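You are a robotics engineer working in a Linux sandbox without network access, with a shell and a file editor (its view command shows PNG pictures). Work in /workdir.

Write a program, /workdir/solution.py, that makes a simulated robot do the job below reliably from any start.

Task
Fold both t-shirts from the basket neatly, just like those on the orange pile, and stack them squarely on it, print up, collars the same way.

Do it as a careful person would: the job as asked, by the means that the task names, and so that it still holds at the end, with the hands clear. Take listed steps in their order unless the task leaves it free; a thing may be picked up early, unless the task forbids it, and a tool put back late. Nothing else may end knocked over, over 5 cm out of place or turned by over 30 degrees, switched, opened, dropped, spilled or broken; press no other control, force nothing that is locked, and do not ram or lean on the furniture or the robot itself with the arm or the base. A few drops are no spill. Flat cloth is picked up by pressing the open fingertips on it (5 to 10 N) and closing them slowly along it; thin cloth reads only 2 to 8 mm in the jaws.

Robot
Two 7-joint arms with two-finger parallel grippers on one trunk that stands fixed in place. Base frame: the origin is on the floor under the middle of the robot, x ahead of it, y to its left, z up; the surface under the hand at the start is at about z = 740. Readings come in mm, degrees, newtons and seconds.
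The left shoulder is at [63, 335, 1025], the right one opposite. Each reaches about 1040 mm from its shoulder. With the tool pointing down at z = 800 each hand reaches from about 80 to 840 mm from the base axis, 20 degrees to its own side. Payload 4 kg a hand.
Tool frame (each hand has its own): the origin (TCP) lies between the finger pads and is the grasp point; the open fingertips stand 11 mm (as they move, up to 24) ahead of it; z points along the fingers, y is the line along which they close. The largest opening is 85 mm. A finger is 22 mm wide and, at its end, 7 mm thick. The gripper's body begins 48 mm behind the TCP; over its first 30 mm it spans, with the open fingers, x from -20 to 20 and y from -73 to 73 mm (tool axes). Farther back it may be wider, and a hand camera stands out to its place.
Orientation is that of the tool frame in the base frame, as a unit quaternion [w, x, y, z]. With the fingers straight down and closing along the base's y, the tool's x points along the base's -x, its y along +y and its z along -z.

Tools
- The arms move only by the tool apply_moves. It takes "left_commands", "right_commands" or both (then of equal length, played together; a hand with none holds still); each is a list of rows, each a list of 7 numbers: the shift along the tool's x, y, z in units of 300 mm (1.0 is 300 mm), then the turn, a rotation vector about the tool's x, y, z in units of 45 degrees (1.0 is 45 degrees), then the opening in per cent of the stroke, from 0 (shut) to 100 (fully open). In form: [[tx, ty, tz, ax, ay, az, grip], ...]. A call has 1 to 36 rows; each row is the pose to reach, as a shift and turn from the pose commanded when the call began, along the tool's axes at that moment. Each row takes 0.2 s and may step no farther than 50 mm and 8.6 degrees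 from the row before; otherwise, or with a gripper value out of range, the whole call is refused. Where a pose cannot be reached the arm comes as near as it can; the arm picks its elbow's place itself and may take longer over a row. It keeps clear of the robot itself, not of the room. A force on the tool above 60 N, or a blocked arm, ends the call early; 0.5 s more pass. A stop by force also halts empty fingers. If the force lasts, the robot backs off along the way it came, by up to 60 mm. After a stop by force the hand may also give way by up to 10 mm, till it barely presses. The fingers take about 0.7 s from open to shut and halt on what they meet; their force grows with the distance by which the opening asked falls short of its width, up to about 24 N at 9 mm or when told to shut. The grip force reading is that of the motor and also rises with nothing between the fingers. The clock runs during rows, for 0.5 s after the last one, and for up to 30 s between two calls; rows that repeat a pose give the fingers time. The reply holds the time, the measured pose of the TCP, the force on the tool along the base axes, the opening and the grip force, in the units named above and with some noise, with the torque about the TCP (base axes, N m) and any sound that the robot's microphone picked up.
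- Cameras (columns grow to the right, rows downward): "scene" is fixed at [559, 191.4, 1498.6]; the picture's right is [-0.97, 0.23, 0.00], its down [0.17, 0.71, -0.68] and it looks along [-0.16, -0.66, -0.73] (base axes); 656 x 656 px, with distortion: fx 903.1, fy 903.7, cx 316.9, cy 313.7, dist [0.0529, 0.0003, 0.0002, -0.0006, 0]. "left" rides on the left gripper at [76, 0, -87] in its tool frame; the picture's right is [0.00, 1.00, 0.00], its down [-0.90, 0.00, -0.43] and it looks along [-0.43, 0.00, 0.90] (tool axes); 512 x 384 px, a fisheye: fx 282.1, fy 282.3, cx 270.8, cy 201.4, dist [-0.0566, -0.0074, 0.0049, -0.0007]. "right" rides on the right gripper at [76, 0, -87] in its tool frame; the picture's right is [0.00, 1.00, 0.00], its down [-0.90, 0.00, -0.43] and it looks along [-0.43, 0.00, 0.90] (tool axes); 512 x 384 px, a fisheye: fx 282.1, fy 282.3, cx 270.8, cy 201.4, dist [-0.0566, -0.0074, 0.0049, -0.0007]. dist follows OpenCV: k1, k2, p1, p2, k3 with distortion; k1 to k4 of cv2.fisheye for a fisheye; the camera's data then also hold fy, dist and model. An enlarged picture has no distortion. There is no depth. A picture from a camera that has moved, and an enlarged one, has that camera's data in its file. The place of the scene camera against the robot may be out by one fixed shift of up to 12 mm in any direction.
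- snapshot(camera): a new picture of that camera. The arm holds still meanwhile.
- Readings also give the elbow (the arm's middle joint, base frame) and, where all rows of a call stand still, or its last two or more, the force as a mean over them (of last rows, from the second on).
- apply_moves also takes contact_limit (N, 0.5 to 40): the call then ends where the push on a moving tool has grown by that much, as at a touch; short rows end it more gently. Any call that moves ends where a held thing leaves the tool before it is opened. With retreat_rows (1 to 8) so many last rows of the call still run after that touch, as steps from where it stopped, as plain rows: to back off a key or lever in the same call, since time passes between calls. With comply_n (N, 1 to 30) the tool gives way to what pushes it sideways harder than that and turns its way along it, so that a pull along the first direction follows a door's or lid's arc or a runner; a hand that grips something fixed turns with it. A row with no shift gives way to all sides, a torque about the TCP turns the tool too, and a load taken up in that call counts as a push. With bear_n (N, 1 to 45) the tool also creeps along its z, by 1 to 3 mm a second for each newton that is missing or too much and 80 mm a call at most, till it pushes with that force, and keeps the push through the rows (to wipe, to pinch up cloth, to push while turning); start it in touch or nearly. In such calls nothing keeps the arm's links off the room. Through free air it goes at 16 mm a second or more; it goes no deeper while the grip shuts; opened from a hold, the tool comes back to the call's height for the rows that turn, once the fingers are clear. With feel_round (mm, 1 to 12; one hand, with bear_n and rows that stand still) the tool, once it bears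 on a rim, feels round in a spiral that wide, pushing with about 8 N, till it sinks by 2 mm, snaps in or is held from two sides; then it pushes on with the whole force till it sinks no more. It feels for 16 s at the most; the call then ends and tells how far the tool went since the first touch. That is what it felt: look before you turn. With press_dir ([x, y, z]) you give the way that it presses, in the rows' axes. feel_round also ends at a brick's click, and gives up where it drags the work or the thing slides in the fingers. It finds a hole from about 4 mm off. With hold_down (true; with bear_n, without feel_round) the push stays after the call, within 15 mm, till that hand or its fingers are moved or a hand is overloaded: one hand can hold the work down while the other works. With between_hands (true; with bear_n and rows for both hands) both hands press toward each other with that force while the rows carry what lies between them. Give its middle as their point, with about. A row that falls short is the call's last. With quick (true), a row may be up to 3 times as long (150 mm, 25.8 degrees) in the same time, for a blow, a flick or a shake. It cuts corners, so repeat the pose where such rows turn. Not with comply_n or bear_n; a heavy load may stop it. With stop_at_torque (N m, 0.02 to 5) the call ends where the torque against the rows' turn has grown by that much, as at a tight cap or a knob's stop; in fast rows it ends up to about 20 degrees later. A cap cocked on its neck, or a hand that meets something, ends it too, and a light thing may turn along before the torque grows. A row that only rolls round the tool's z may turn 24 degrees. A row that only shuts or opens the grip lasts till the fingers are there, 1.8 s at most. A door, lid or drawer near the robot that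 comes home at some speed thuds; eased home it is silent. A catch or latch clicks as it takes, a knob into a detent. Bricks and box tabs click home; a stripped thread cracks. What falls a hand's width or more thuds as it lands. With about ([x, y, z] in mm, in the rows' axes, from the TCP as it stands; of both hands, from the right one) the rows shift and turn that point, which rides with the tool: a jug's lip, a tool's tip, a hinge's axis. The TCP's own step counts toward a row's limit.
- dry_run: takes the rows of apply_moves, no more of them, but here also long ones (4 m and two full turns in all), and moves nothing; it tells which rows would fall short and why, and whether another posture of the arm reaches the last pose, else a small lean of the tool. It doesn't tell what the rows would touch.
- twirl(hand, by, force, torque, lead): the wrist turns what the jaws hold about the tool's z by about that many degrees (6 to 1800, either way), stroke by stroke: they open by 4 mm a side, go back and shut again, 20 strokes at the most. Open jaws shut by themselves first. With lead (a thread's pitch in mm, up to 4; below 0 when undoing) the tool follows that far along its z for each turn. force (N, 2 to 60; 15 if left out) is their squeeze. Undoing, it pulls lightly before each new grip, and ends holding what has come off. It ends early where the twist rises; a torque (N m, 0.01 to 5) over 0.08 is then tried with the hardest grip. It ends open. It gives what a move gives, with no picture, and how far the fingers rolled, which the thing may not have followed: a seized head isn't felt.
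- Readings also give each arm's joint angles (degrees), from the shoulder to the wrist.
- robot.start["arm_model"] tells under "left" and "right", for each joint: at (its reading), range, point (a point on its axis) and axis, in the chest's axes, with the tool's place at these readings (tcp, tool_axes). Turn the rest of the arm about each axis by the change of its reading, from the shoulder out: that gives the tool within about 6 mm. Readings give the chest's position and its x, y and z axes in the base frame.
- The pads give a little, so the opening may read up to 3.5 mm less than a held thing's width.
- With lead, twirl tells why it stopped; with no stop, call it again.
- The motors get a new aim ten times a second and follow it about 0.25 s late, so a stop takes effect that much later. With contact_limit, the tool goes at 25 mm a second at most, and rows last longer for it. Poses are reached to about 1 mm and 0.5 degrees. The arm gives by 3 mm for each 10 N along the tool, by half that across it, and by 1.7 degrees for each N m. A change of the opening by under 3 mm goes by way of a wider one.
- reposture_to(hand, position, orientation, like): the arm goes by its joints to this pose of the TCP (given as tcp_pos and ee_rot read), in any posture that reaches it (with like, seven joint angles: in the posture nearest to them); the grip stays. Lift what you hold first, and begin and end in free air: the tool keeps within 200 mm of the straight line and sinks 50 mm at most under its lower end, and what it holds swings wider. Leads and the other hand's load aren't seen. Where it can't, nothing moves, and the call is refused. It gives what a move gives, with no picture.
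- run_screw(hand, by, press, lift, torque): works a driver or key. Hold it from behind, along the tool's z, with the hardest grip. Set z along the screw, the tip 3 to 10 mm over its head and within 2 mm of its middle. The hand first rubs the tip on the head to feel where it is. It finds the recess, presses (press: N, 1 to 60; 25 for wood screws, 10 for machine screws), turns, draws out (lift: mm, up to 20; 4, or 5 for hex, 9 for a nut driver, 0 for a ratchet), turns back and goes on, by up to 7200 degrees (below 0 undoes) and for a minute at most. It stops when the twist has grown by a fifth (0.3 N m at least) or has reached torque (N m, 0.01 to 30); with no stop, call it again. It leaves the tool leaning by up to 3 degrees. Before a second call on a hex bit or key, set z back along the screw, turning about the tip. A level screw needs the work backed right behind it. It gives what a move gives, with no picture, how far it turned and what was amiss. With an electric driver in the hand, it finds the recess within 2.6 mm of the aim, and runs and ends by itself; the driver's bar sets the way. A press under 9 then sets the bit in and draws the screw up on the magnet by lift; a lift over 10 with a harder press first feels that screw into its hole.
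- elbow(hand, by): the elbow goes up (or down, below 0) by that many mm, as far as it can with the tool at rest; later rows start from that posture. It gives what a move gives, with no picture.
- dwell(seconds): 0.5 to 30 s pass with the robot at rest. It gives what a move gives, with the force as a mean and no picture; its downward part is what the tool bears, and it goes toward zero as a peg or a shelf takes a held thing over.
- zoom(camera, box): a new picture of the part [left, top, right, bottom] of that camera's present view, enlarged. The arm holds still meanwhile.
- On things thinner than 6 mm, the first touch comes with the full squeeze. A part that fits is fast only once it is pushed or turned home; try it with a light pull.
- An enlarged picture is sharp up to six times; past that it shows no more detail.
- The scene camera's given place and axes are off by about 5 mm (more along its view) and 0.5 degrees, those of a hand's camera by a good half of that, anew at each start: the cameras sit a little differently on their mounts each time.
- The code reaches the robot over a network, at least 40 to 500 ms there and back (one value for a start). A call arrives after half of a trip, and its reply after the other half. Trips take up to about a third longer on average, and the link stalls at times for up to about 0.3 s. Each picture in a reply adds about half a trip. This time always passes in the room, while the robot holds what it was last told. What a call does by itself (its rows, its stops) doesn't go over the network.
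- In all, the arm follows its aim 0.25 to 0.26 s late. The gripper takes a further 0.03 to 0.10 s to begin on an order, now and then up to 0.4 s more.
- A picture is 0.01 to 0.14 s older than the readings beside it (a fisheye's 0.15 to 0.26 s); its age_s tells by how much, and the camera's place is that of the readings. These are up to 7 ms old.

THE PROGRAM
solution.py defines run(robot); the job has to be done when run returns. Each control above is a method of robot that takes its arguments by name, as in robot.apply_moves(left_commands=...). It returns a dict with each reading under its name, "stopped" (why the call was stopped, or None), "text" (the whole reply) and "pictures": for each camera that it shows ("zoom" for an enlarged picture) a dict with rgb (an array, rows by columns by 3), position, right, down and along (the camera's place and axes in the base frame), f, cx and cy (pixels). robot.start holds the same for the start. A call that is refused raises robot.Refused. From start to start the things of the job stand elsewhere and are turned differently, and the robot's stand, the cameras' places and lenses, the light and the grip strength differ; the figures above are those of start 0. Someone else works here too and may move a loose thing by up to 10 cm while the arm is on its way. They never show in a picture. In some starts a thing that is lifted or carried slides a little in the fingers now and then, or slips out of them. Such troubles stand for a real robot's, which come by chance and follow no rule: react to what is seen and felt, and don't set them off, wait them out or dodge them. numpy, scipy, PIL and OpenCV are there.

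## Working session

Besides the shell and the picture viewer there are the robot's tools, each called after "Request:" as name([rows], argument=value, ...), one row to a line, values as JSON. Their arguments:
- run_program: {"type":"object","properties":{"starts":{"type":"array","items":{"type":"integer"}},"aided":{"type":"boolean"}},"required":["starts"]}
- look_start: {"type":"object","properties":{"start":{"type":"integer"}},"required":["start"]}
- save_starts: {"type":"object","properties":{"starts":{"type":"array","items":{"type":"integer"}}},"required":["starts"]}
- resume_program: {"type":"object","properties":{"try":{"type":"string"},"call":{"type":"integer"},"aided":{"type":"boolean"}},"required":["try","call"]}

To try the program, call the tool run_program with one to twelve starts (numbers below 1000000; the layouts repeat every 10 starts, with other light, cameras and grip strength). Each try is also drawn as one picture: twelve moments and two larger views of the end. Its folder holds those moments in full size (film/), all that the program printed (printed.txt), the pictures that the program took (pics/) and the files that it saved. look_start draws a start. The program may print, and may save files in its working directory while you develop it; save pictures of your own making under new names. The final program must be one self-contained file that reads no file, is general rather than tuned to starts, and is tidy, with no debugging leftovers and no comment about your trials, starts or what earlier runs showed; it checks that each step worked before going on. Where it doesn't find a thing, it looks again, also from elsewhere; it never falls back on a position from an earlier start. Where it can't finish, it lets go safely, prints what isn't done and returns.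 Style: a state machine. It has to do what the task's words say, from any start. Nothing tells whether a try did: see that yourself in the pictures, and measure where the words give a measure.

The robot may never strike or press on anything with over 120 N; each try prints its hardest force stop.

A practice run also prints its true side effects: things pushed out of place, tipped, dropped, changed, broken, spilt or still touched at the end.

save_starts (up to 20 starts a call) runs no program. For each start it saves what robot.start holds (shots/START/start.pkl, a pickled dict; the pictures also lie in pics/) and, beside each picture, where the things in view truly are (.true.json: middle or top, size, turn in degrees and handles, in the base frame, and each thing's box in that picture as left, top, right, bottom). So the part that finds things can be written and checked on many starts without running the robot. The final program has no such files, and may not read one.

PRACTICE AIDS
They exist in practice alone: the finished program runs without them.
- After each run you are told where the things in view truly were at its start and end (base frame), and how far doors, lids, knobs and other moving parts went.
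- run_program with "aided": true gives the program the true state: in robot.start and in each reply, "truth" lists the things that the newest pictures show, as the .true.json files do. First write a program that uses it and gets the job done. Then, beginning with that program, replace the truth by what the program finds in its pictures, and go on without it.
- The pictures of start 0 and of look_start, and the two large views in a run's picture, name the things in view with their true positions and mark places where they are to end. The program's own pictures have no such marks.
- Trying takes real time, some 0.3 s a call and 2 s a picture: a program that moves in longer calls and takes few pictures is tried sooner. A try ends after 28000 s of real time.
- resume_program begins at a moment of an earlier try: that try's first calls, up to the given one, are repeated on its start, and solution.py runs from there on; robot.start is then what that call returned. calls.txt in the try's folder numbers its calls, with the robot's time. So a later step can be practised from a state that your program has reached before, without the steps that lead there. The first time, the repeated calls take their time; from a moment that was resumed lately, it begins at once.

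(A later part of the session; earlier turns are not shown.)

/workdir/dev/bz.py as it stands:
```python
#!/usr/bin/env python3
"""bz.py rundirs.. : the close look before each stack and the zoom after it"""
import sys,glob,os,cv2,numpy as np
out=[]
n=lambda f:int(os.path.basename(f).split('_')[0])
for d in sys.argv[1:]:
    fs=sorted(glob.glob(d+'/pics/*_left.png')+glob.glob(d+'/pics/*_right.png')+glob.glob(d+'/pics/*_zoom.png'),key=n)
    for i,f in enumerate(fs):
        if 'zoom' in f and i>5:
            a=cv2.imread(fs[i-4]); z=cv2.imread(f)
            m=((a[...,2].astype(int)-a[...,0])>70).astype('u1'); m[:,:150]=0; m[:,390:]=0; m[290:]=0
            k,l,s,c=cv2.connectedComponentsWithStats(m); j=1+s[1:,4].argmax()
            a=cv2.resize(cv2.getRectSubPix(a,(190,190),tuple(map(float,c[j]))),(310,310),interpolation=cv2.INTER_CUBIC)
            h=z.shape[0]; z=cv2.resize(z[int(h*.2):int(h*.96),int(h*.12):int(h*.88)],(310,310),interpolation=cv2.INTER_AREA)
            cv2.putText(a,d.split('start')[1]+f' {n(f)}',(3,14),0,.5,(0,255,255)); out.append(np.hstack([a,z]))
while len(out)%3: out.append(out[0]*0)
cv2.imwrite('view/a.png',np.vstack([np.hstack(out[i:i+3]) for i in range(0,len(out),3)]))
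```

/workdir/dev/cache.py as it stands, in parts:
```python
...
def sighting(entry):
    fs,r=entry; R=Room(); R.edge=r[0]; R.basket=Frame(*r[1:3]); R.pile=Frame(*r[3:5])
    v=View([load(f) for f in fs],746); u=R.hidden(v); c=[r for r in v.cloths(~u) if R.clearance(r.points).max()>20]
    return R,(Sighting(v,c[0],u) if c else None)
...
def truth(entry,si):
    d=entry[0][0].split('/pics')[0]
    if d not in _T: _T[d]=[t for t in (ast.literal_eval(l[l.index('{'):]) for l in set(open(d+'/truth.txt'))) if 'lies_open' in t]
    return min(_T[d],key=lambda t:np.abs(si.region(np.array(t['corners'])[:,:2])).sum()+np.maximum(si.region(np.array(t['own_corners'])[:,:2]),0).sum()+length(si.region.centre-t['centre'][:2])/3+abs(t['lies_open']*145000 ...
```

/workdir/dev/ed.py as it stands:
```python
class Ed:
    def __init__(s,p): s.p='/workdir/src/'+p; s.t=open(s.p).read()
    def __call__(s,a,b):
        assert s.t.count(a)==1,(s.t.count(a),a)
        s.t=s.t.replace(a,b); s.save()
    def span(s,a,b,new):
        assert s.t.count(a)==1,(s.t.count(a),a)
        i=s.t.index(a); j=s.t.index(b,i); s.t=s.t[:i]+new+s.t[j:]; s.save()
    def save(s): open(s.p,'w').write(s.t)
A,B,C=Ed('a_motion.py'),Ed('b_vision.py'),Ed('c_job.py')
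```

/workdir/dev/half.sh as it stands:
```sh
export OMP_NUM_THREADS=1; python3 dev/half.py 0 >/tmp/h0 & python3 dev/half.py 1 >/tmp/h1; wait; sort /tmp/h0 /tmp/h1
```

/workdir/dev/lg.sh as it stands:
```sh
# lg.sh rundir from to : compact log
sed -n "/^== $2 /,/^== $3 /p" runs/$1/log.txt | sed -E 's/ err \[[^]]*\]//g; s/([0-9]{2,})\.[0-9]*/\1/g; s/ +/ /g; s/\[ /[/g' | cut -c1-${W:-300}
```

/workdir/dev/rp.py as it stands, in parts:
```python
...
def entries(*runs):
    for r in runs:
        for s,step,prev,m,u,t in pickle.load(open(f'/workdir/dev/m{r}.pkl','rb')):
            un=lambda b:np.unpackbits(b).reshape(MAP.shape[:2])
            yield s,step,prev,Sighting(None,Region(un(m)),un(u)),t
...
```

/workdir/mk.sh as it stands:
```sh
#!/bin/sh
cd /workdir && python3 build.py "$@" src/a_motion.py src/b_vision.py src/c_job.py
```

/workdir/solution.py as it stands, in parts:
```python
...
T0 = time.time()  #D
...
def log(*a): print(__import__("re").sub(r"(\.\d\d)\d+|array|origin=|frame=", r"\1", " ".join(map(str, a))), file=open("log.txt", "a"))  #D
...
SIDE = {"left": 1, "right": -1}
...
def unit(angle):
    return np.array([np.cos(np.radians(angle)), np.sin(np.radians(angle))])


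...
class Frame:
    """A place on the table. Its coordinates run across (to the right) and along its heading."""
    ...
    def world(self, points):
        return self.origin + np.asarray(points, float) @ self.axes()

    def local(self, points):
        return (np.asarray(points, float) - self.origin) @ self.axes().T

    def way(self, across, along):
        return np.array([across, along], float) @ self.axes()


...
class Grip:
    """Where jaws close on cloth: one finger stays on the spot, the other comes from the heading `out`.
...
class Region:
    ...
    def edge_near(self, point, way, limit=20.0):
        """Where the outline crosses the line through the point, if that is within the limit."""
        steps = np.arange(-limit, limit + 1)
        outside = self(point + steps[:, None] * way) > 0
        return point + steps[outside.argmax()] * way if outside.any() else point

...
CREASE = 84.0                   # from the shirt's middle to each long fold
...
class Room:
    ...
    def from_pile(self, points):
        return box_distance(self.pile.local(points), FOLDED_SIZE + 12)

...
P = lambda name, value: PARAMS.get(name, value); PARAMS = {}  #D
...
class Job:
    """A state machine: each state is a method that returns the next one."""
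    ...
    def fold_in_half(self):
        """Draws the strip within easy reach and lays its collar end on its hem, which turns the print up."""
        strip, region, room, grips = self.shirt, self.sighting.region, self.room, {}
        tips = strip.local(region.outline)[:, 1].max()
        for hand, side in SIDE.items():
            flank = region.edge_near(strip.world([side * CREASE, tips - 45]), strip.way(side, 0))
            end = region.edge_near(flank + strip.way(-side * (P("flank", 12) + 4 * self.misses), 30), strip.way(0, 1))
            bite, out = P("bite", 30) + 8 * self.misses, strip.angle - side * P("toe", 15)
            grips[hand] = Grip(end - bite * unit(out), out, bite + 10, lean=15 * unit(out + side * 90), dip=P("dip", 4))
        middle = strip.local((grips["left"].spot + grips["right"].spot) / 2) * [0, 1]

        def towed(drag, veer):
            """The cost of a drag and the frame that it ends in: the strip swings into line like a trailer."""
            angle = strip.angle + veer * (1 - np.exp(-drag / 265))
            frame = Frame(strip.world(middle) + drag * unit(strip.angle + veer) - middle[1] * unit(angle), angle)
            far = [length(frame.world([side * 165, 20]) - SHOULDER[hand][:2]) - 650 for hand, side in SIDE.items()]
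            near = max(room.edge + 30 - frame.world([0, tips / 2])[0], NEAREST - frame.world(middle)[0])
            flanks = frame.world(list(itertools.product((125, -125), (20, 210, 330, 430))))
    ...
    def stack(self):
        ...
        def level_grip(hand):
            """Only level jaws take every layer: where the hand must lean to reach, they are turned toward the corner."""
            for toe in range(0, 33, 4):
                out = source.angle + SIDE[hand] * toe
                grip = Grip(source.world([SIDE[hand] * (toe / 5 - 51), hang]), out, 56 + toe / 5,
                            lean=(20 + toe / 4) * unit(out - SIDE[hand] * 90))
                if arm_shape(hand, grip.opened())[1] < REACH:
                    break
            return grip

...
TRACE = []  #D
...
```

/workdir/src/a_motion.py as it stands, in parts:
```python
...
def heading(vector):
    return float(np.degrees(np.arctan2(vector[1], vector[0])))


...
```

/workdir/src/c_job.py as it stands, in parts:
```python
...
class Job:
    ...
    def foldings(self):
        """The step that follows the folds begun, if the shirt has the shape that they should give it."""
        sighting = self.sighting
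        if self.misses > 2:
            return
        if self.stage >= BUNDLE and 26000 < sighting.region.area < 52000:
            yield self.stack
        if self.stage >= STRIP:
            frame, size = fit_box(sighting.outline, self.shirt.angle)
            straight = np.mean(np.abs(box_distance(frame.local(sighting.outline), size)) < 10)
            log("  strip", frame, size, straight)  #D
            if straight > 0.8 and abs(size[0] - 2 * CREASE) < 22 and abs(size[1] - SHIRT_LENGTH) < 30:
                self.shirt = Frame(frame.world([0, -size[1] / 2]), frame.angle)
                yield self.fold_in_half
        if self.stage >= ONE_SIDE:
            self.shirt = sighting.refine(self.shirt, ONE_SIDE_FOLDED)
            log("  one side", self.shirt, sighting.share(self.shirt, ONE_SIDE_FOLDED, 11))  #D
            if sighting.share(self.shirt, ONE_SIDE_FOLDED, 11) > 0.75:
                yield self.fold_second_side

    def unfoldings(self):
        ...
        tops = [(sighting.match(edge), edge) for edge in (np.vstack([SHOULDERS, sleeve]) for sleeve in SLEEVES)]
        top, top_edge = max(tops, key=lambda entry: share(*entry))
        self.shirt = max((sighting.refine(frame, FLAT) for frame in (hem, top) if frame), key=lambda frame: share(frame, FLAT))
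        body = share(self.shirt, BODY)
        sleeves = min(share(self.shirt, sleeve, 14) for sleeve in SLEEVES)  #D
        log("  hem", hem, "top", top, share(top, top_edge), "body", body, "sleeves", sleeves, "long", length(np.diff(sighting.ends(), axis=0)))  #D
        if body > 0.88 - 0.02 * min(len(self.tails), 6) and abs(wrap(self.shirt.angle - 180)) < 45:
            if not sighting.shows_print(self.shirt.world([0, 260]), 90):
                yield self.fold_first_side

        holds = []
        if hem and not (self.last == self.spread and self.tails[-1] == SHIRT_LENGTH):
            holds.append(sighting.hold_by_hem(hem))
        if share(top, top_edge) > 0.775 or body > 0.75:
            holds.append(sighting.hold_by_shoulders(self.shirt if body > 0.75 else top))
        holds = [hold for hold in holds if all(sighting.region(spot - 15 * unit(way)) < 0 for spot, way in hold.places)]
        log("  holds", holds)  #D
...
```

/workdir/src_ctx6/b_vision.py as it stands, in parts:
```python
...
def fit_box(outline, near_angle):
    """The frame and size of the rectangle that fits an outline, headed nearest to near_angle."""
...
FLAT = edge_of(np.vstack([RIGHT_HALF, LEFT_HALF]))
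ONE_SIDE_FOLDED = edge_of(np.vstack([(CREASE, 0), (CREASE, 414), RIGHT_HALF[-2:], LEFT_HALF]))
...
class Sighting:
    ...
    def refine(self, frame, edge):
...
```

```bash
cd /workdir && PYTHONPATH=dev python3 - <<'E'
from ed import *
C.span('''        strip, region, room, grips = self.shirt''','''        middle = strip.local((grips''','''        strip, region, room = self.shirt, self.sighting.region, self.room
        tips = strip.local(region.outline)[:, 1].max()

        def corner_grip(side):
            """A grip on a corner of the collar end, farther in after a miss or close by the pile."""
            flank = region.edge_near(strip.world([side * CREASE, tips - 45]), strip.way(side, 0))
            for inset in range(0, 21, 4):
                end = region.edge_near(flank + strip.way(-side * (P("flank", 12) + inset + 4 * self.misses), 30), strip.way(0, 1))
                bite, out = P("bite", 30) + 8 * self.misses, strip.angle - side * (P("toe", 15) - inset)
                if room.from_pile(end + 10 * unit(out)) > 23:
                    break
            return Grip(end - bite * unit(out), out, bite + 10, lean=15 * unit(out + side * 90), dip=P("dip", 4))

        grips = {hand: corner_grip(side) for hand, side in SIDE.items()}
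''')
C('''                grip = Grip(source.world([SIDE[hand] * (toe / 5 - 51), hang]), out, 56 + toe / 5,
                            lean=(20 + toe / 4) * unit(out - SIDE[hand] * 90))''','''                grip = Grip(source.world([SIDE[hand] * (toe / 5 - P("half", 51)), hang]), out, P("swidth", 60) + toe / 5, push=P("push", 8),
                            lean=(20 + toe / 4) * unit(out - SIDE[hand] * 90), dip=P("sdip", 4))''')
E
./mk.sh; sh dev/half.sh | grep "^[45][37]"
cat > dev/exp.py <<'E'
#!/usr/bin/env python3
"""exp.py 'python body': solution.py = dev build + a run() that starts in the middle (layout of start 53)"""
import sys,os,textwrap
os.system('./mk.sh')
open('solution.py','a').write('''
def run(robot):
    job = Job(robot); room = job.room; arms = job.arms; job.step = job.seen_at = 0; TRACE.append("")
    room.basket, room.pile, room.logo, room.edge = Frame(np.array([518., -418]), 0), Frame(np.array([426.7, 189.8]), -2.1), np.array([392., 190]), 256
    def go(state):
        job.step += 1; log(f"== {job.step} {state.__name__} t={arms.reply['time_s']:.0f} real={time.time() - T0:.0f}"); return state()
'''+textwrap.indent(textwrap.dedent(sys.argv[1]),'    ')+'\n')
compile(open('solution.py').read(),'s','exec')
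E
python3 dev/exp.py '
job.stage = STRIP; job.shirt = Frame(np.array([875., -109]), 165)
s = go(job.inspect); s = go(s); s = go(s); s = go(s); s = go(s); print(s.__name__)
'
```

```text
43:12 hem [881 -97] 167 -> [667 -46] 177 | [430   0  -8] q3  13 q5  19 q6  35 q7 103 Ez 1154 | [272   4  25] q3  15 q5  61 q6  18 q7  87 Ez 1151 246
43:29 hem [881 -77] 170 -> [694 -40] 179 | [429   1  -8] q3  14 q5  17 q6  33 q7 102 Ez 1155 | [275   3  26] q3  12 q5  59 q6  22 q7  81 Ez 1158 246
53:12 hem [ 875 -109] 165 -> [666 -51] 179 | [428   1  -8] q3  13 q5  20 q6  34 q7 106 Ez 1152 | [270   5  26] q3  17 q5  67 q6  16 q7  81 Ez 1153 246
53:39 hem [876 -89] 166 -> [666 -35] 180 | [441   2 -10] q3  13 q5  22 q6  30 q7 115 Ez 1151 | [271   4  26] q3  16 q5  68 q6  17 q7  81 Ez 1153 246
57:12 hem [834 -11] 171 -> [676  21] 179 | [426   0  -9] q3  13 q5  19 q6  24 q7  88 Ez 1155 | [276   2  24] q3  19 q5  57 q6  11 q7  87 Ez 1153 188
```

Request:
resume_program(try="023_start53", call=99, aided=true)

```text
start 53: the program ran to its end; ended at 430 s after 52 calls; force stops 0; side effects: none; picture: runs/024_start53/film.png
truly, at the start (base frame, mm): orange t-shirt middle [633.0, -411.0, 770.0], its own corners (two of the hem, then the upper outer ends) [[616.0, -403.0, 745.0], [650.0, -461.0, 745.0], [672.0, -498.0, 749.0], [568.0, -337.0, 745.0]], the middle of its top edge [634.0, -526.0, 745.0], 24% lying open; orange t-shirt middle [394.0, -418.0, 766.0], its own corners (two of the hem, then the upper outer ends) [[446.0, -411.0, 749.0], [427.0, -419.0, 746.0], [357.0, -360.0, 745.0], [479.0, -496.0, 745.0]], the middle of its top edge [346.0, -462.0, 746.0], 22% lying open; folded orange t-shirt middle [423.0, 188.0, 771.0], turned -93.0 degrees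; shirt basket middle [519.0, -426.0, 765.0], turned -90.0 degrees; folded orange t-shirt middle [433.0, 189.0, 750.0], turned -95.0 degrees
truly, at the end (base frame, mm): orange t-shirt middle [634.0, -411.0, 770.0], its own corners (two of the hem, then the upper outer ends) [[616.0, -403.0, 745.0], [650.0, -461.0, 745.0], [672.0, -498.0, 749.0], [568.0, -337.0, 745.0]], the middle of its top edge [634.0, -526.0, 745.0], 24% lying open; orange t-shirt middle [409.0, 185.0, 796.0], its own corners (two of the hem, then the upper outer ends) [[513.0, 236.0, 794.0], [520.0, 131.0, 796.0], [366.0, 142.0, 797.0], [383.0, 199.0, 791.0]], the middle of its top edge [506.0, 150.0, 802.0], 27% lying open; shirt basket middle [519.0, -426.0, 765.0], turned -90.0 degrees; folded orange t-shirt middle [423.0, 188.0, 771.0], turned -93.0 degrees; folded orange t-shirt middle [433.0, 189.0, 750.0], turned -95.0 degrees
inspect
```

```bash
cd /workdir; W=260 sh dev/lg.sh 024_start53 1 9 | grep -v travel; python3 dev/tr.py runs/024_start53; python3 dev/bz.py runs/024_start53; cat runs/024_start53/calls.txt | awk '{printf "%s:%s:%s ", $1,$2,substr($4,1,3)}' | tail -c 900; ls runs/024_start53/pics | grep png | tr '\n' ' '
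```

```text
== 1 inspect t=282 real=893
 basket 3.07 Frame(([518, -420]), angle=0)
 strip Frame(([667, -53]), angle=164) [171 426] 0.97
== 2 fold_in_half t=299 real=917
 plan 1.4 1.4 Frame(([631, -46]), angle=176) {'left': (([510, 49]), 154, ([424, 1., -3.])), 'right': (([471, -67]), 180, ([270, 4., 27]))}
 plan 1.4 1.4 Frame(([664, -50]), angle=178) {'left': (([510, 49]), 154, ([424, 0., -3.])), 'right': (([471, -67]), 180, ([270, 5., 27]))}
 plan 1.3 1.3 Frame(([694, -54 ]), angle=177) {'left': (([510, 49]), 154, ([424, 1., -3.])), 'right': (([471, -67]), 180, ([270, 4., 28]))}
 plan 1.3 1.3 Frame(([723, -58]), angle=176) {'left': (([510, 49]), 154, ([424, 1., -3.])), 'right': (([471, -67]), 180, ([270, 4., 28]))}
 plan 1.4 1.4 Frame(([752 , -64]), angle=174) {'left': (([510, 49]), 154, ([424, 1., -3.])), 'right': (([471, -67]), 180, ([270, 5., 27]))}
 plan 1.4 1.4 Frame(([780, -72 ]), angle=172) {'left': (([510, 49]), 154, ([424, 1., -3.])), 'right': (([471, -67]), 180, ([270, 5., 27]))}
 plan 1.4 1.4 Frame(([808, -80]), angle=170) {'left': (([510, 49]), 154, ([424, 1., -3.])), 'right': (([471, -67]), 180, ([270, 5., 27]))}
 plan 1.3 1.3 Frame(([835, -90]), angle=168) {'left': (([510, 49]), 154, ([424, 1., -3.])), 'right': (([471, -67]), 180, ([270, 4., 28]))}
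 332: 3 rows 1.6s/2 | l [491 57 806 423 0.9 -2.8] o 39 F [0.1 0.1 -0.3] E [287 193 1351] d-3 | r [450 -68 810 270 4.2 27] o 40 F [-0.3 0.1 -0.6] E [285 -294 1377] d-4
 336: 2 rows 3.2s/9 | l [491 58 747 423 0.9 -2.8] o 39 F [0.5 -0.2 0.6] E [316 180 1325] d1 | r [453 -64 750 270 4.2 27] o 40 F [-0.3 -0.1 -0.4] E [344 -308 1334] d3
 337: 3 rows 1.5s/9 | l [491 58 741 423 1.2 -2.9] o 39 F [-0.7 0. 3.7] E [318 176 1320] d-1 | r [452 -65 745 270 4.3 27] o 40 F [1. -0.2 2.9] E [349 -313 1330] d4
 338: 2 rows 1.3s/9 | l [492 57 741 423 1.4 -2.9] o 40 F [-0.8 0.7 4.7] E [318 176 1320] d-1 | r [452 -65 745 270 4.3 27] o 40 F [0.6 -0.1 4.1] E [351 -312 1331] d6
 340: 2 rows 1.2s/7 | l [493 57 741 423 1.6 -2.9] o 40 F [-0.5 0.7 5.7] E [318 176 1320] d-0 | r [452 -65 745 270 4.4 27] o 41 F [1.9 -0.2 7.8] E [352 -314 1328] d5
 342: 9 rows 2.7s/18 | l [508 49 747 423 1. -2.7] o 2.8 F [-0.3 0. 1.3] E [322 174 1317] d-1 | r [470 -66 752 270 4.4 27] o 2.9 F [0.1 0.5 0.7] E [344 -302 1334] d-0
 347: 18 rows 4.7s/36 | l [482 25 868 434 -27 -14] o 2.8 F [0. -0.6 -0.3] E [379 236 1284] d1 | r [475 -104 866 281 -27 18] o 3.0 F [-0.2 -0.2 0.5] E [363 -258 1306] d-2
 glance 1.0 [-9.6 1.9] 5.10
 351: 6 rows 3.7s/23 | l [589 9.1 763 434 -24 -18] o 2.9 F [-0.4 0.1 0.5] E [449 225 1149] d1 | r [581 -116 765 281 -29 19] o 2.9 F [0.4 -0.1 1.1] E [456 -266 1151] d-2
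 354: 8 rows 3.6s/24 | l [641 7.4 873 435 -13 -23] o 85 F [0.5 0.9 -0.3] E [426 244 1214] d1 | r [635 -118 869 280 -19 23] o 85 F [0.6 -0.4 0. ] E [437 -284 1208] d0
== 3 inspect t=355 real=1116
 basket 3.09 Frame(([518, -418]), angle=0)
== 4 stack t=371 real=1139
 bundle (Frame(([548, -51]), angle=4.61), ([188, 213]), ([504, -76])) 12
 plan 0.2 0.2 Frame(([330, 193]), angle=-2.1) {'left': (([603, 4.]), 5, ([95, -2., -21])), 'right': (([611, -97]), 5, ([275, -6., 21]))}
 394: 3 rows 1.5s/2 | l [633 2.6 805 94 -2.1 -21] o 60 F [-0.8 -0.1 0.5] E [389 225 1266] d1 | r [640 -91 805 274 -5.6 20] o 60 F [1.1 0.4 0.3] E [399 -270 1262] d-4
 398: 2 rows 3.2s/12 | l [631 4.9 746 94 -2.2 -21] o 60 F [0.1 -0.3 2.4] E [406 221 1241] d1 | r [641 -91 746 274 -5.5 20] o 60 F [0.3 1.2 0.5] E [419 -269 1238] d-1
 399: 3 rows 1.5s/10 | l [631 4.6 744 94 -2.3 -21] o 61 F [-0.9 0. 7.3] E [406 220 1239] d1 | r [641 -92 743 274 -5.6 20] o 60 F [-0.5 -0.2 5.3] E [420 -267 1234] d1
 400: 2 rows 1.3s/8 | l [631 4.5 744 94 -2.5 -21] o 61 F [-1.3 0.3 7.8] E [406 220 1239] d1 | r [641 -92 742 274 -5.6 20] o 60 F [0.1 0.3 5.6] E [420 -268 1230] d-0
 403: 9 rows 2.7s/25 | l [602 4.6 754 94 -2.1 -21] o 6.1 F [0.1 -0.9 2.8] E [385 222 1263] d1 | r [611 -97 751 274 -5.5 20] o 6.4 F [0. 1.1 0.8] E [403 -270 1257] d2
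 406: 9 rows 2.7s/24 | l [458 -5.5 1007 94 1.1 -19] o 5.0 F [0.4 -1. -0.9] E [193 254 1418] d-2 | r [468 -113 1009 274 -1.7 19] o 6.0 F [-0.8 1.5 -1.4] E [188 -298 1424] d3
 408: 7 rows 2.3s/18 | l [346 249 1011 88 -0.2 -19] o 5.0 F [0. -1.8 -0.2] E [56 335 1446] d-1 | r [341 139 1010 268 0.2 19 ] o 6.0 F [-0.4 2.4 -0.1] E [163 -216 1415] d-0
 glance 0.85 [-7.7 -4.9] 0.40
 413: 12 rows 4.8s/25 | l [497 242 799 87 -30 -18] o 4.3 F [0.3 -1.7 0.4] E [412 306 1258] d-0 | r [492 135 803 268 -29 21] o 6.0 F [0.1 0.8 0.9] E [412 -154 1175] d2
 417: 10 rows 3.9s/23 | l [533 244 901 87 -23 -18] o 85 F [0.5 0.4 0.3] E [374 311 1305] d-3 | r [531 127 903 268 -22 21] o 85 F [0.2 0.1 0.3] E [394 -167 1224] d-1
== 5 check_pile t=417 real=1319
 top [21 -14] 14 [-102 -109] [104 106]
024_start53 table open 0.3 box 183 246 z 772 top 897
024_start53 table open 0.27 box 196 206 z 756 top 783
024_start53 PILE  open 0.27 box 200 211 z 796 top 822 turn 4 mid [4, -14] neck [34, 85, 802] hem [[-53, 87, 794], [52, 100, 796]] tips [[49, -55], [-9, -41]]
ep 87:245.6:sna 88:249.2:rep 89:249.5:sna 90:260.2:rep 91:263.1:rep 92:264.6:app 93:267.8:app 94:269.3:app 95:270.6:app 96:271.9:app 97:274.6:app 98:279.2:app 99:282.5:app 100:287.5:rep 101:287.9:sna 102:292.0:rep 103:292.4:sna 104:295.1:rep 105:295.6:sna 106:299.2:rep 107:299.6:sna 108:326.2:rep 109:331.2:rep 110:332.8:app 111:336.0:app 112:337.5:app 113:338.8:app 114:340.0:app 115:342.7:app 116:347.4:app 117:347.8:sna 118:348.4:sna 119:351.1:app 120:354.7:app 121:359.7:rep 122:360.1:sna 123:364.2:rep 124:364.6:sna 125:367.4:rep 126:367.7:sna 127:370.8:rep 128:371.2:sna 129:374.8:rep 130:377.2:rep 131:377.6:sna 132:380.9:rep 133:381.3:sna 134:389.2:rep 135:393.3:rep 136:394.8:app 137:398.0:app 138:399.5:app 139:400.8:app 140:403.5:app 141:406.2:app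 142:408.5:app 143:408.8:sna 144:409.4:sna 145:413.3:app 146:417.2:app 147:424.9:rep 148:428.5:rep 149:428.9:sna 150:429.4:zoo 151:430.0:sna 129_left.png 132_right.png 134_right.png 136_left.png 148_left.png 149_right.png 153_left.png 155_right.png 158_right.png 160_left.png 163_left.png 165_left.png 176_left.png 177_right.png 183_left.png 184_zoom.png 185_left.png 
```

View /workdir/view/a.png

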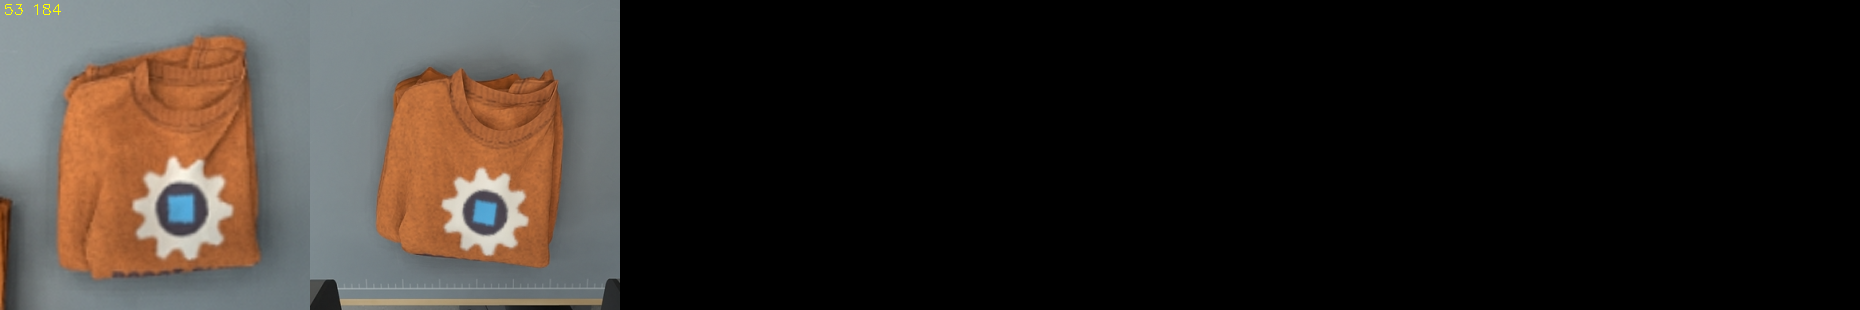

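```bash
cd /workdir && python3 dev/tr.py runs/02[0-3]_start* | grep PILE | cut -c1-135; cat dev/sp.py | head -30; head -c 900 runs/024_start53/truth.txt
```

```text
020_start20 PILE  open 0.26 box 173 202 z 819 top 846 turn 8 mid [14, 8] neck [2, 118, 811] hem [[-59, 104, 818], [43, 128, 795]] tips 
020_start20 PILE  open 0.26 box 175 216 z 794 top 814 turn -2 mid [-1, -2] neck [19, 112, 782] hem [[-33, 79, 788], [27, 84, 797]] tips
020_start21 PILE  open 0.25 box 173 201 z 817 top 853 turn 0 mid [-4, -6] neck [8, 96, 828] hem [[-40, 94, 817], [41, 94, 825]] tips [[
020_start21 PILE  open 0.28 box 191 209 z 793 top 817 turn 2 mid [3, -4] neck [-12, 98, 794] hem [[-28, 78, 793], [52, 86, 800]] tips [
020_start22 PILE  open 0.22 box 153 199 z 827 top 875 turn -3 mid [-26, -12] neck [18, 89, 802] hem [[-16, 77, 803], [-67, -22, 798]] t
020_start22 PILE  open 0.27 box 171 201 z 795 top 829 turn -5 mid [-3, -15] neck [30, 82, 797] hem [[-36, 83, 797], [46, 92, 793]] tips
020_start23 PILE  open 0.24 box 163 194 z 804 top 879 turn 15 mid [17, -14] neck [18, 97, 783] hem [[108, -2, 752], [47, 47, 784]] tips
020_start23 PILE  open 0.26 box 183 200 z 796 top 820 turn -3 mid [-17, -6] neck [-1, 94, 783] hem [[-39, 86, 790], [26, 81, 796]] tips
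020_start27 PILE  open 0.26 box 182 197 z 820 top 847 turn 2 mid [-1, 4] neck [3, 106, 805] hem [[-33, 93, 813], [38, 98, 817]] tips [[
020_start27 PILE  open 0.26 box 159 210 z 794 top 814 turn 4 mid [1, 8] neck [-19, 117, 778] hem [[-34, 98, 792], [18, 80, 787]] tips [
020_start29 PILE  open 0.25 box 189 197 z 824 top 870 turn 4 mid [-8, -6] neck [29, 96, 808] hem [[-45, 73, 809], [29, 86, 814]] tips [
020_start29 PILE  open 0.26 box 165 204 z 796 top 828 turn -3 mid [-24, -16] neck [5, 94, 783] hem [[-33, 75, 786], [-99, -33, 742]] ti
021_start33 PILE  open 0.24 box 176 195 z 797 top 828 turn 5 mid [3, -2] neck [-13, 91, 795] hem [[-41, 95, 792], [1, 76, 795]] tips [[
021_start38 PILE  open 0.25 box 175 197 z 796 top 827 turn 3 mid [-3, -8] neck [21, 91, 801] hem [[-36, 87, 805], [31, 89, 803]] tips [
022_start42 PILE  open 0.25 box 173 203 z 796 top 820 turn 3 mid [3, -6] neck [-9, 96, 799] hem [[-41, 98, 800], [20, 109, 793]] tips [
022_start43 PILE  open 0.24 box 151 216 z 822 top 862 turn 0 mid [24, -13] neck [-10, 89, 800] hem [[117, -73, 742], [24, 54, 812]] tip
022_start43 PILE  open 0.25 box 175 204 z 794 top 815 turn 1 mid [-7, -5] neck [-4, 101, 788] hem [[-37, 92, 792], [29, 83, 787]] tips 
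022_start44 PILE  open 0.24 box 173 190 z 825 top 859 turn 0 mid [1, -12] neck [12, 87, 811] hem [[-41, 87, 818], [31, 97, 810]] tips [
022_start44 PILE  open 0.22 box 167 186 z 800 top 831 turn 7 mid [-28, -17] neck [-7, 84, 790] hem [[-21, 87, 794], [-72, -24, 784]] ti
022_start45 PILE  open 0.24 box 167 193 z 820 top 849 turn 7 mid [12, 5] neck [7, 103, 816] hem [[-25, 98, 817], [16, 108, 807]] tips [
022_start45 PILE  open 0.24 box 169 206 z 794 top 815 turn 3 mid [-7, -3] neck [17, 95, 790] hem [[-37, 94, 785], [26, 96, 791]] tips [
022_start46 PILE  open 0.24 box 165 190 z 821 top 849 turn 0 mid [-4, -7] neck [3, 87, 819] hem [[-42, 100, 817], [32, 107, 821]] tips 
022_start46 PILE  open 0.26 box 182 199 z 794 top 811 turn 0 mid [-11, -3] neck [22, 95, 799] hem [[-36, 88, 794], [43, 101, 795]] tips
022_start48 PILE  open 0.26 box 172 203 z 797 top 823 turn -4 mid [-2, -12] neck [33, 77, 818] hem [[-33, 86, 805], [54, 86, 803]] tips
023_start50 PILE  open 0.23 box 166 184 z 822 top 853 turn -2 mid [-6, -6] neck [13, 86, 839] hem [[-33, 81, 814], [20, 95, 818]] tips 
023_start50 PILE  open 0.25 box 174 211 z 793 top 810 turn -3 mid [-10, -3] neck [15, 100, 790] hem [[-30, 93, 793], [32, 91, 798]] tip
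023_start51 PILE  open 0.24 box 165 198 z 820 top 852 turn 0 mid [-1, -9] neck [9, 99, 818] hem [[-37, 81, 812], [22, 100, 823]] tips [
023_start51 PILE  open 0.29 box 195 206 z 793 top 813 turn 3 mid [4, -1] neck [36, 106, 786] hem [[-54, 80, 790], [26, 82, 800]] tips [
023_start52 PILE  open 0.24 box 161 199 z 803 top 843 turn 12 mid [-18, -20] neck [-7, 86, 783] hem [[-29, 75, 794], [-98, -33, 761]] t
023_start53 PILE  open 0.26 box 184 217 z 799 top 844 turn -10 mid [-37, -15] neck [24, 101, 786] hem [[-26, 52, 783], [-93, 15, 776]] 
023_start57 PILE  open 0.26 box 179 199 z 820 top 846 turn -5 mid [-11, -8] neck [24, 99, 816] hem [[-49, 96, 813], [48, 95, 811]] tips
023_start57 PILE  open 0.25 box 174 203 z 794 top 812 turn 1 mid [-7, -9] neck [-1, 86, 798] hem [[-40, 86, 795], [30, 90, 791]] tips [
023_start59 PILE  open 0.25 box 189 196 z 797 top 827 turn -5 mid [-4, -6] neck [17, 91, 802] hem [[-33, 83, 789], [2, 80, 800]] tips [
import sys,re
for d in sys.argv[1:]:
    B=open(d+'/log.txt').read().split('== ')[1:]
    for i,blk in enumerate(B[:-1]):
        h=blk.split('\n')[0].split()
        if h[1]!='spread' or 'inspect' not in B[i+1][:20]: continue
        L=[l for l in blk.split('\n') if ' rows ' in l]
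        if len(L)<4: continue
        P=lambda l:[[round(float(x)) for x in f.split()] for f in re.findall(r'\| [lr] \[([^\]]*)\]',l)]
        e=P(L[-2]); m=re.search(r'([\d.]+) body ([\d.]+) sleeves ([\d.]+)',B[i+1]); fr=re.findall(r'plan \S+ \S+ Frame\(\(\[ *([-\d]+)[\d. ]*, *([-\d]+)[\d. ]*\]\), angle=(\d+)',blk)[-1]
        S=e[0][0]+e[1][0]<2*int(fr[0])-300
        k=[j for j,l in enumerate(L) if ': 9 rows' in l][0]; top=P(L[k+1])
        print(d[5:].replace('_start',' '),h[0],'S' if S else 'H','span',*[round(float(v)) for v in re.search(r'span (\S+) (\S+)',blk).groups()],'fr',*fr,'top',[p[4:] for p in top],'end',[p[4:] for p in e],'Fy',*[f.split()[1] for f in re.findall(r'F \[([^\]]*)\]',L[-2])],'->',*m.groups())
None {'name': 'orange t-shirt', 'centre': [634.0, -411.0, 770.0], 'corners': [[534.0, -319.0, 751.0], [599.0, -520.0, 752.0], [745.0, -446.0, 749.0], [696.0, -332.0, 775.0]], 'top_z': 817.0, 'own_corners': [[616.0, -403.0, 745.0], [650.0, -461.0, 745.0], [672.0, -498.0, 749.0], [568.0, -337.0, 745.0]], 'lies_open': 0.24, 'neck': [634.0, -526.0, 745.0]}
None {'name': 'orange t-shirt', 'centre': [657.0, -53.0, 751.0], 'corners': [[435.0, -76.0, 755.0], [862.0, -182.0, 753.0], [879.0, -26.0, 747.0], [494.0, 66.0, 748.0]], 'top_z': 787.0, 'own_corners': [[879.0, -49.0, 766.0], [859.0, -168.0, 757.0], [563.0, -79.0, 770.0], [537.0, -2.0, 774.0]], 'lies_open': 0.49, 'neck': [455.0, -36.0, 742.0]}
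None {'name': 'folded orange t-shirt', 'centre': [423.0, 188.0, 771.0], 'size': [189.0, 229.0, 21.0], 'yaw': -93.0, 'tilt': 0, 'foot_top_z': [761.0, 782.0]}
None {'name': 'folded orange t-shirt', 'cen
```

```bash
cd /workdir && cat dev/pick.py; N=6 python3 dev/pick.py 023:53:7,9,11 023:57:27,29,31 023:59:16,18,20 023:50:12,14,16 022:45:13,15,17 022:46:20,22,24
```

```text
import sys,cv2,numpy as np,os
ims=[]
for a in sys.argv[1:]:
    r,s,k=a.split(':')
    for kk in k.split(','):
        im=cv2.imread(f'/workdir/runs/{r}_start{s}/s{int(kk):02d}.png')
        if im is None: im=np.zeros((430,570,3),'u1')
        o=(im[...,2].astype(int)-im[...,0]>60)&(im[...,2]>120)
        g=(im[...,1]==255)&(im[...,0]==0)&(im[...,2]==0)
        ys,xs=np.nonzero(g if g.any() else o); cy,cx=(int(ys.mean()),int(xs.mean())) if len(ys) else (200,280)
        p=cv2.copyMakeBorder(im,150,150,150,150,0)[cy+15:cy+285,cx:cx+300].copy(); cv2.putText(p,f'{r} {s} {kk}',(3,14),0,.45,(0,255,255)); ims.append(p)
N=int(os.environ.get('N',5))
while len(ims)%N: ims.append(ims[0]*0)
cv2.imwrite('/workdir/view/a.png',np.vstack([np.hstack(ims[i:i+N]) for i in range(0,len(ims),N)]))
```

View /workdir/view/a.png

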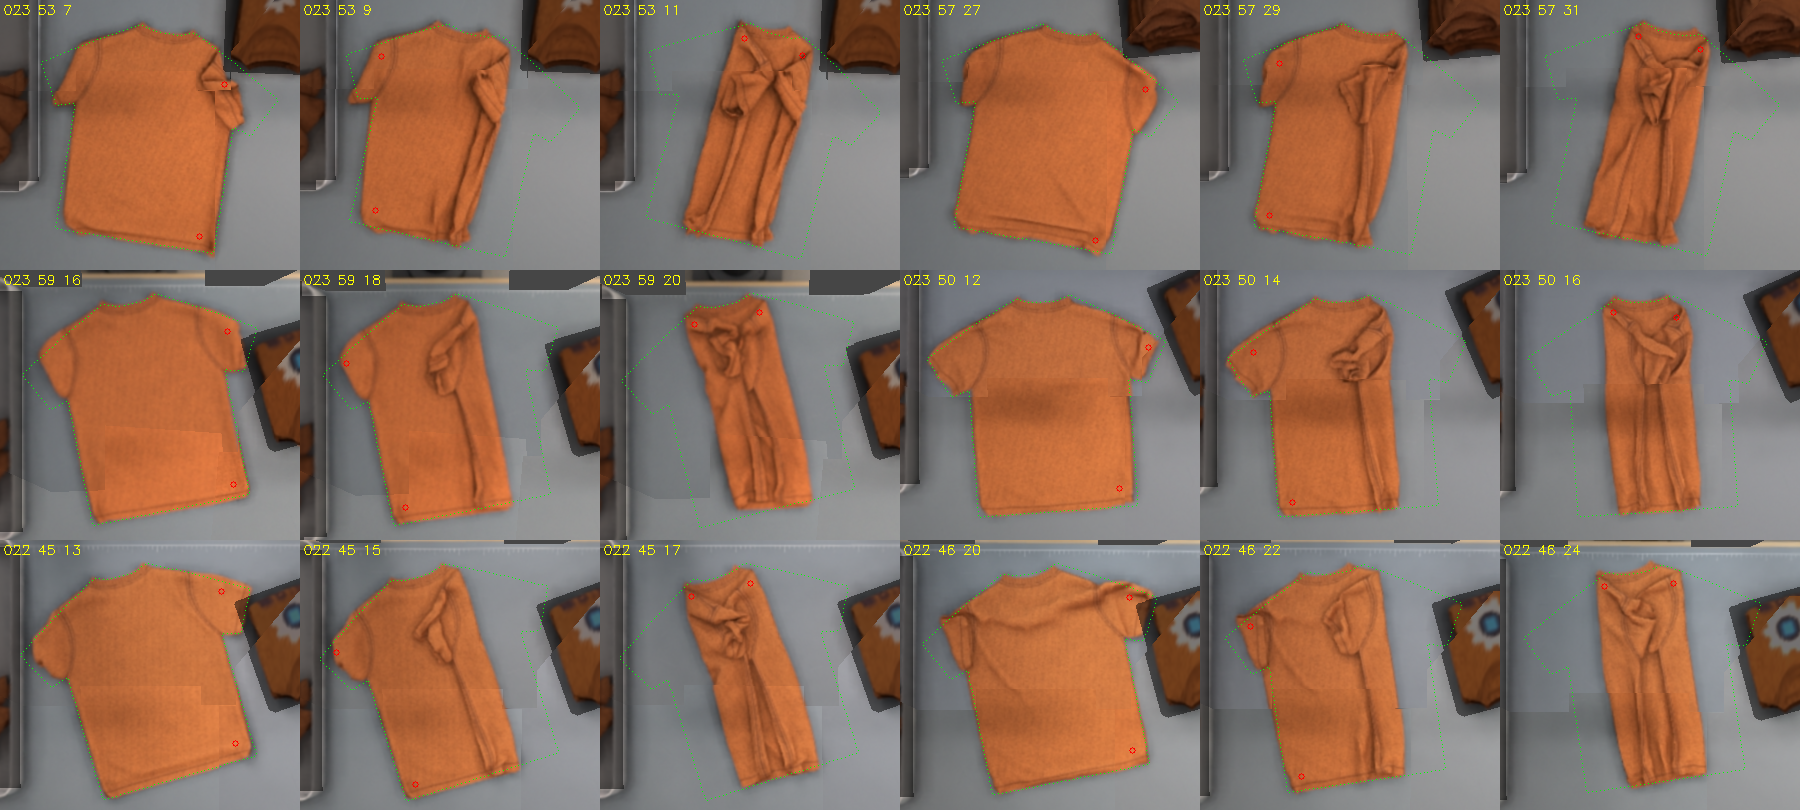

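```bash
cd /workdir && cat dev/rp.py | head -40; cat > dev/neck.py <<'E'
import sys,re,ast,glob,numpy as np; sys.path[:0]=['/workdir']
from solution import Frame
nums=lambda s:[float(x) for x in re.findall(r'-?\d+\.?\d*',s)]
R=[]
for d in sys.argv[1:]:
    T=[ast.literal_eval(l[l.index('{'):]) for l in open(d+'/truth.txt')]; T=[t for t in T if 'lies_open' in t and t['centre'][1]>-220 and t['top_z']<850]
    L=open(d+'/log.txt').read().split('\n'); row=None
    def near(F,lo,hi,c):
        t=min((t for t in T if lo<t['lies_open']<hi),key=lambda t:np.linalg.norm(F.local(t['centre'][:2])-c)); return t
    for i,l in enumerate(L):
        if 'one side' in l and 'second' in L[i+1]:
            v=nums(l); F=Frame(np.array(v[:2]),v[2]); a=near(F,.8,2,(0,230)); b=near(F,.58,.8,(-40,230))
            row=[d[5:],L[i+1].split()[1],round(F.angle),'flat',round(F.local(a['neck'][:2])[0]),'one',round(F.local(b['neck'][:2])[0])]; G=F
        if l.startswith('  strip') and 'half' in L[i+1] and row and 'strip' not in row:
            v=nums(l); F=Frame(np.array(v[:2]),v[2]); a=near(F,.35,.58,(0,0)); row+=['two',round(G.local(a['neck'][:2])[0]),'strip',round(F.local(a['neck'][:2])[0]),'w',round(v[3])]
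        if l.startswith('  bundle (') and row:
            v=nums(l); F=Frame(np.array(v[:2]),v[2]); a=near(F,.2,.32,(0,0)); row+=['bundle',-round(F.local(a['neck'][:2])[0]),'logo',-round(F.local(v[5:7])[0])]; print(*row); row=None
E
python3 dev/neck.py runs/02[0-3]_start*
```

```text
"""rp.py runs..: caches the masks of each inspect as dev/mRUN.pkl"""
import sys,glob,re,os,pickle,ast; sys.path[:0]=['/workdir','/workdir/dev']
import solution as S; from solution import *
from cam import load
import cache
S.log=lambda *a:0
def build(d):
    fs=sorted(glob.glob(d+'/pics/*.png'),key=lambda f:int(os.path.basename(f).split('_')[0])); k=[os.path.basename(f)[:-4].split('_')[1] for f in fs]
    R=Room(); R.see_basket([load(fs[3])]); R.see_pile([load(fs[4])]); R.see_edge([load(fs[3])])
    st=[l.split()[1:3] for l in open(d+'/log.txt') if l.startswith('==')]; ins=[(int(a[0]),p[1]) for p,a in zip(st,st[1:]) if a[1]=='inspect']
    I=[i for i in range(5,len(fs)-3) if k[i:i+4]==['left','right','right','left']]; out=[]
    for i,(step,prev) in zip(I,ins):
        v=View([load(f) for f in fs[i+1:i+4]],746); u=R.hidden(v); c=[r for r in v.cloths(~u) if R.clearance(r.points).max()>20]
        if c:
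            si=Sighting(v,c[0],u); t=cache.truth((fs[i:],),si) if os.path.exists(d+'/truth.txt') else None
            out.append((d.split('start')[1],step,prev,np.packbits(c[0].mask),np.packbits(u),t))
    return out
def entries(*runs):
    for r in runs:
        for s,step,prev,m,u,t in pickle.load(open(f'/workdir/dev/m{r}.pkl','rb')):
            un=lambda b:np.unpackbits(b).reshape(MAP.shape[:2])
            yield s,step,prev,Sighting(None,Region(un(m)),un(u)),t
if __name__=='__main__':
    for r in sys.argv[1:]:
        E=[e for d in sorted(glob.glob(f'/workdir/runs/{r}_start*')) for e in build(d)]; pickle.dump(E,open(f'/workdir/dev/m{r}.pkl','wb')); print(r,len(E))
020_start20 12 181 flat -2 one -5 two -17 strip -9 w 172 bundle -23 logo -9
020_start20 27 175 flat -24 one -27 two -39 strip -45 w 168 bundle -16 logo 16
020_start21 12 192 flat -13 one -20 two -14 strip -16 w 168 bundle 7 logo 10
020_start21 31 193 flat -2 one -9 two -3 strip -15 w 173 bundle -7 logo 2
020_start22 12 200 flat -30 one -21 two -42 strip -29 w 173 bundle -22 logo -15
020_start22 35 199 flat 6 one -9 two -24 strip -18 w 162 bundle -19 logo 2
020_start23 12 168 flat -32 one -13 two -6 strip -17 w 168 bundle -23 logo -13
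020_start23 39 174 flat 14 one 0 two 26 strip 19 w 180 bundle -7 logo -9
020_start27 10 172 flat 9 one 4 two 19 strip 14 w 169 bundle -1 logo 7
020_start27 33 171 flat -2 one -4 two 0 strip -4 w 178 bundle -4 logo 3
020_start29 12 191 flat -9 one -16 two -7 strip -7 w 172 bundle -5 logo -4
020_start29 29 188 flat -6 one -13 two -9 strip -14 w 179 bundle -25 logo -6
021_start33 16 180 flat 28 one -8 two 30 strip 4 w 171 bundle 12 logo -5
021_start38 10 197 flat 4 one -3 two -28 strip -5 w 166 bundle -22 logo -3
022_start42 29 199 flat 8 one 2 two 0 strip 4 w 169 bundle 6 logo 0
022_start43 10 169 flat 3 one -6 two 8 strip -2 w 173 bundle 0 logo -7
022_start43 27 172 flat 8 one -5 two 7 strip -1 w 171 bundle 6 logo -1
022_start44 20 200 flat 8 one 5 two -7 strip 8 w 164 bundle 2 logo 0
022_start44 39 199 flat -3 one -4 two -19 strip -14 w 171 bundle -12 logo -4
022_start45 16 198 flat 3 one -1 two -18 strip -15 w 164 bundle -17 logo -8
022_start45 33 195 flat 3 one -24 two 0 strip -3 w 167 bundle -10 logo 3
022_start46 23 188 flat -8 one -26 two -17 strip -22 w 170 bundle -22 logo -10
022_start46 40 191 flat -2 one -9 two 5 strip 1 w 165 bundle -3 logo -4
022_start48 18 197 flat -6 one -17 two -21 strip -23 w 171 bundle -30 logo -11
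023_start50 15 184 flat -8 one -6 two -2 strip -10 w 170 bundle -15 logo -17
023_start50 32 180 flat -1 one -7 two -11 strip -18 w 165 bundle -14 logo 0
023_start51 10 199 flat 6 one 0 two -10 strip 1 w 170 bundle -22 logo -11
023_start51 28 199 flat 3 one -19 two 12 strip 4 w 164 bundle 0 logo 1
023_start52 10 198 flat -1 one -3 two -19 strip -7 w 168 bundle -4 logo -4
023_start53 10 167 flat -13 one -31 two -42 strip -51 w 171 bundle -201 logo 28
023_start53 37 168 flat -23 one -41 two -19 strip -29 w 174 bundle -34 logo -9
023_start57 10 170 flat -7 one -16 two 3 strip -4 w 169 bundle -7 logo -7
023_start57 30 170 flat -14 one -23 two -4 strip -13 w 176 bundle -18 logo -3
023_start59 19 191 flat 4 one -2 two -13 strip -2 w 163 bundle -8 logo -8
```

```bash
cd /workdir && ./mk.sh && OMP_NUM_THREADS=1 python3 dev/rp.py 023 && cat > dev/neck2.py <<'E'
import sys; sys.path[:0]=['/workdir','/workdir/dev']
from rp import *
E=list(entries('020','021','022','023')); tiles=[]
for i,(s,step,prev,si,t) in enumerate(E):
    if prev!='fold_second_side' or E[i-1][2]!='fold_first_side': continue
    a,b=E[i-2],E[i-1]; sa=a[3]; n=lambda e:np.array(e[4]['neck'][:2]); hem=np.mean(a[4]['own_corners'][:2],0)[:2]
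    F=sa.refine(Frame(hem,heading(n(a)-hem)),FLAT); G=b[3].refine(F,ONE_SIDE_FOLDED); H,size=fit_box(si.outline,G.angle)
    fl=lambda si,F,y,side:(side*F.local(si.region.outline)[abs(F.local(si.region.outline)[:,1]-y)<3,0]).max()
    print(s,step,round(F.angle),'flat',F.local(n(a)).round(),'one',F.local(n(b)).round(),round(fl(b[3],F,385,1)),'G',F.local(G.world([0,420]))[0].round(),'two',F.local(n(E[i])).round(),round(fl(si,F,385,1)),round(fl(si,F,385,-1)),'strip',H.local(n(E[i]))[0].round())
    v,u=np.indices((130,300)); m=(sa.region(F.world(np.dstack([(u-150)*1.7,460-v*1.7])))<0).astype('u1')*150; m=np.dstack([m]*3)
    for p,c in [(p,(0,255,0)) for p in FLAT[:,:2]]+[(F.local(n(a)),(0,0,255))]: cv2.circle(m,(int(150+p[0]/1.7),int((460-p[1])/1.7)),1+(c[2]>0),c,-1)
    cv2.putText(m,f'{s} {step} {H.local(n(E[i]))[0]:.0f}',(100,100),0,.5,(0,255,255)); tiles.append(m)
while len(tiles)%6: tiles.append(tiles[0]*0)
cv2.imwrite('/workdir/view/a.png',np.vstack([np.hstack(tiles[i:i+6]) for i in range(0,len(tiles),6)]))
E
python3 dev/neck2.py | tr -d '.'
```

```text
023 96
20 13 -180 flat [ -2 425] one [ -1 408] 113 G -10 two [ -4 413] 81 129 strip 340Traceback (most recent call last):
  File "/workdir/dev/neck2.py", line 9, in <module>
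    print(s,step,round(F.angle),'flat',F.local(n(a)).round(),'one',F.local(n(b)).round(),round(fl(b[3],F,385,1)),'G',F.local(G.world([0,420]))[0].round(),'two',F.local(n(E[i])).round(),round(fl(si,F,385,1)),round(fl(si,F,385,-1)),'strip',H.local(n(E[i]))[0].round())
                                                                                               ~~^^^^^^^^^^^^^^
  File "/workdir/dev/neck2.py", line 8, in <lambda>
    fl=lambda si,F,y,side:(side*F.local(si.region.outline)[abs(F.local(si.region.outline)[:,1]-y)<3,0]).max()
                          ~~~~~~~~~~~~~~~~~~~~~~~~~~~~~~~~~~~~~~~~~~~~~~~~~~~~~~~~~~~~~~~~~~~~~~~~~~~~~~~~~^^
    return umr_maximum(a, axis, None, out, keepdims, initial, where)
ValueError: zero-size array to reduction operation maximum which has no identity
```

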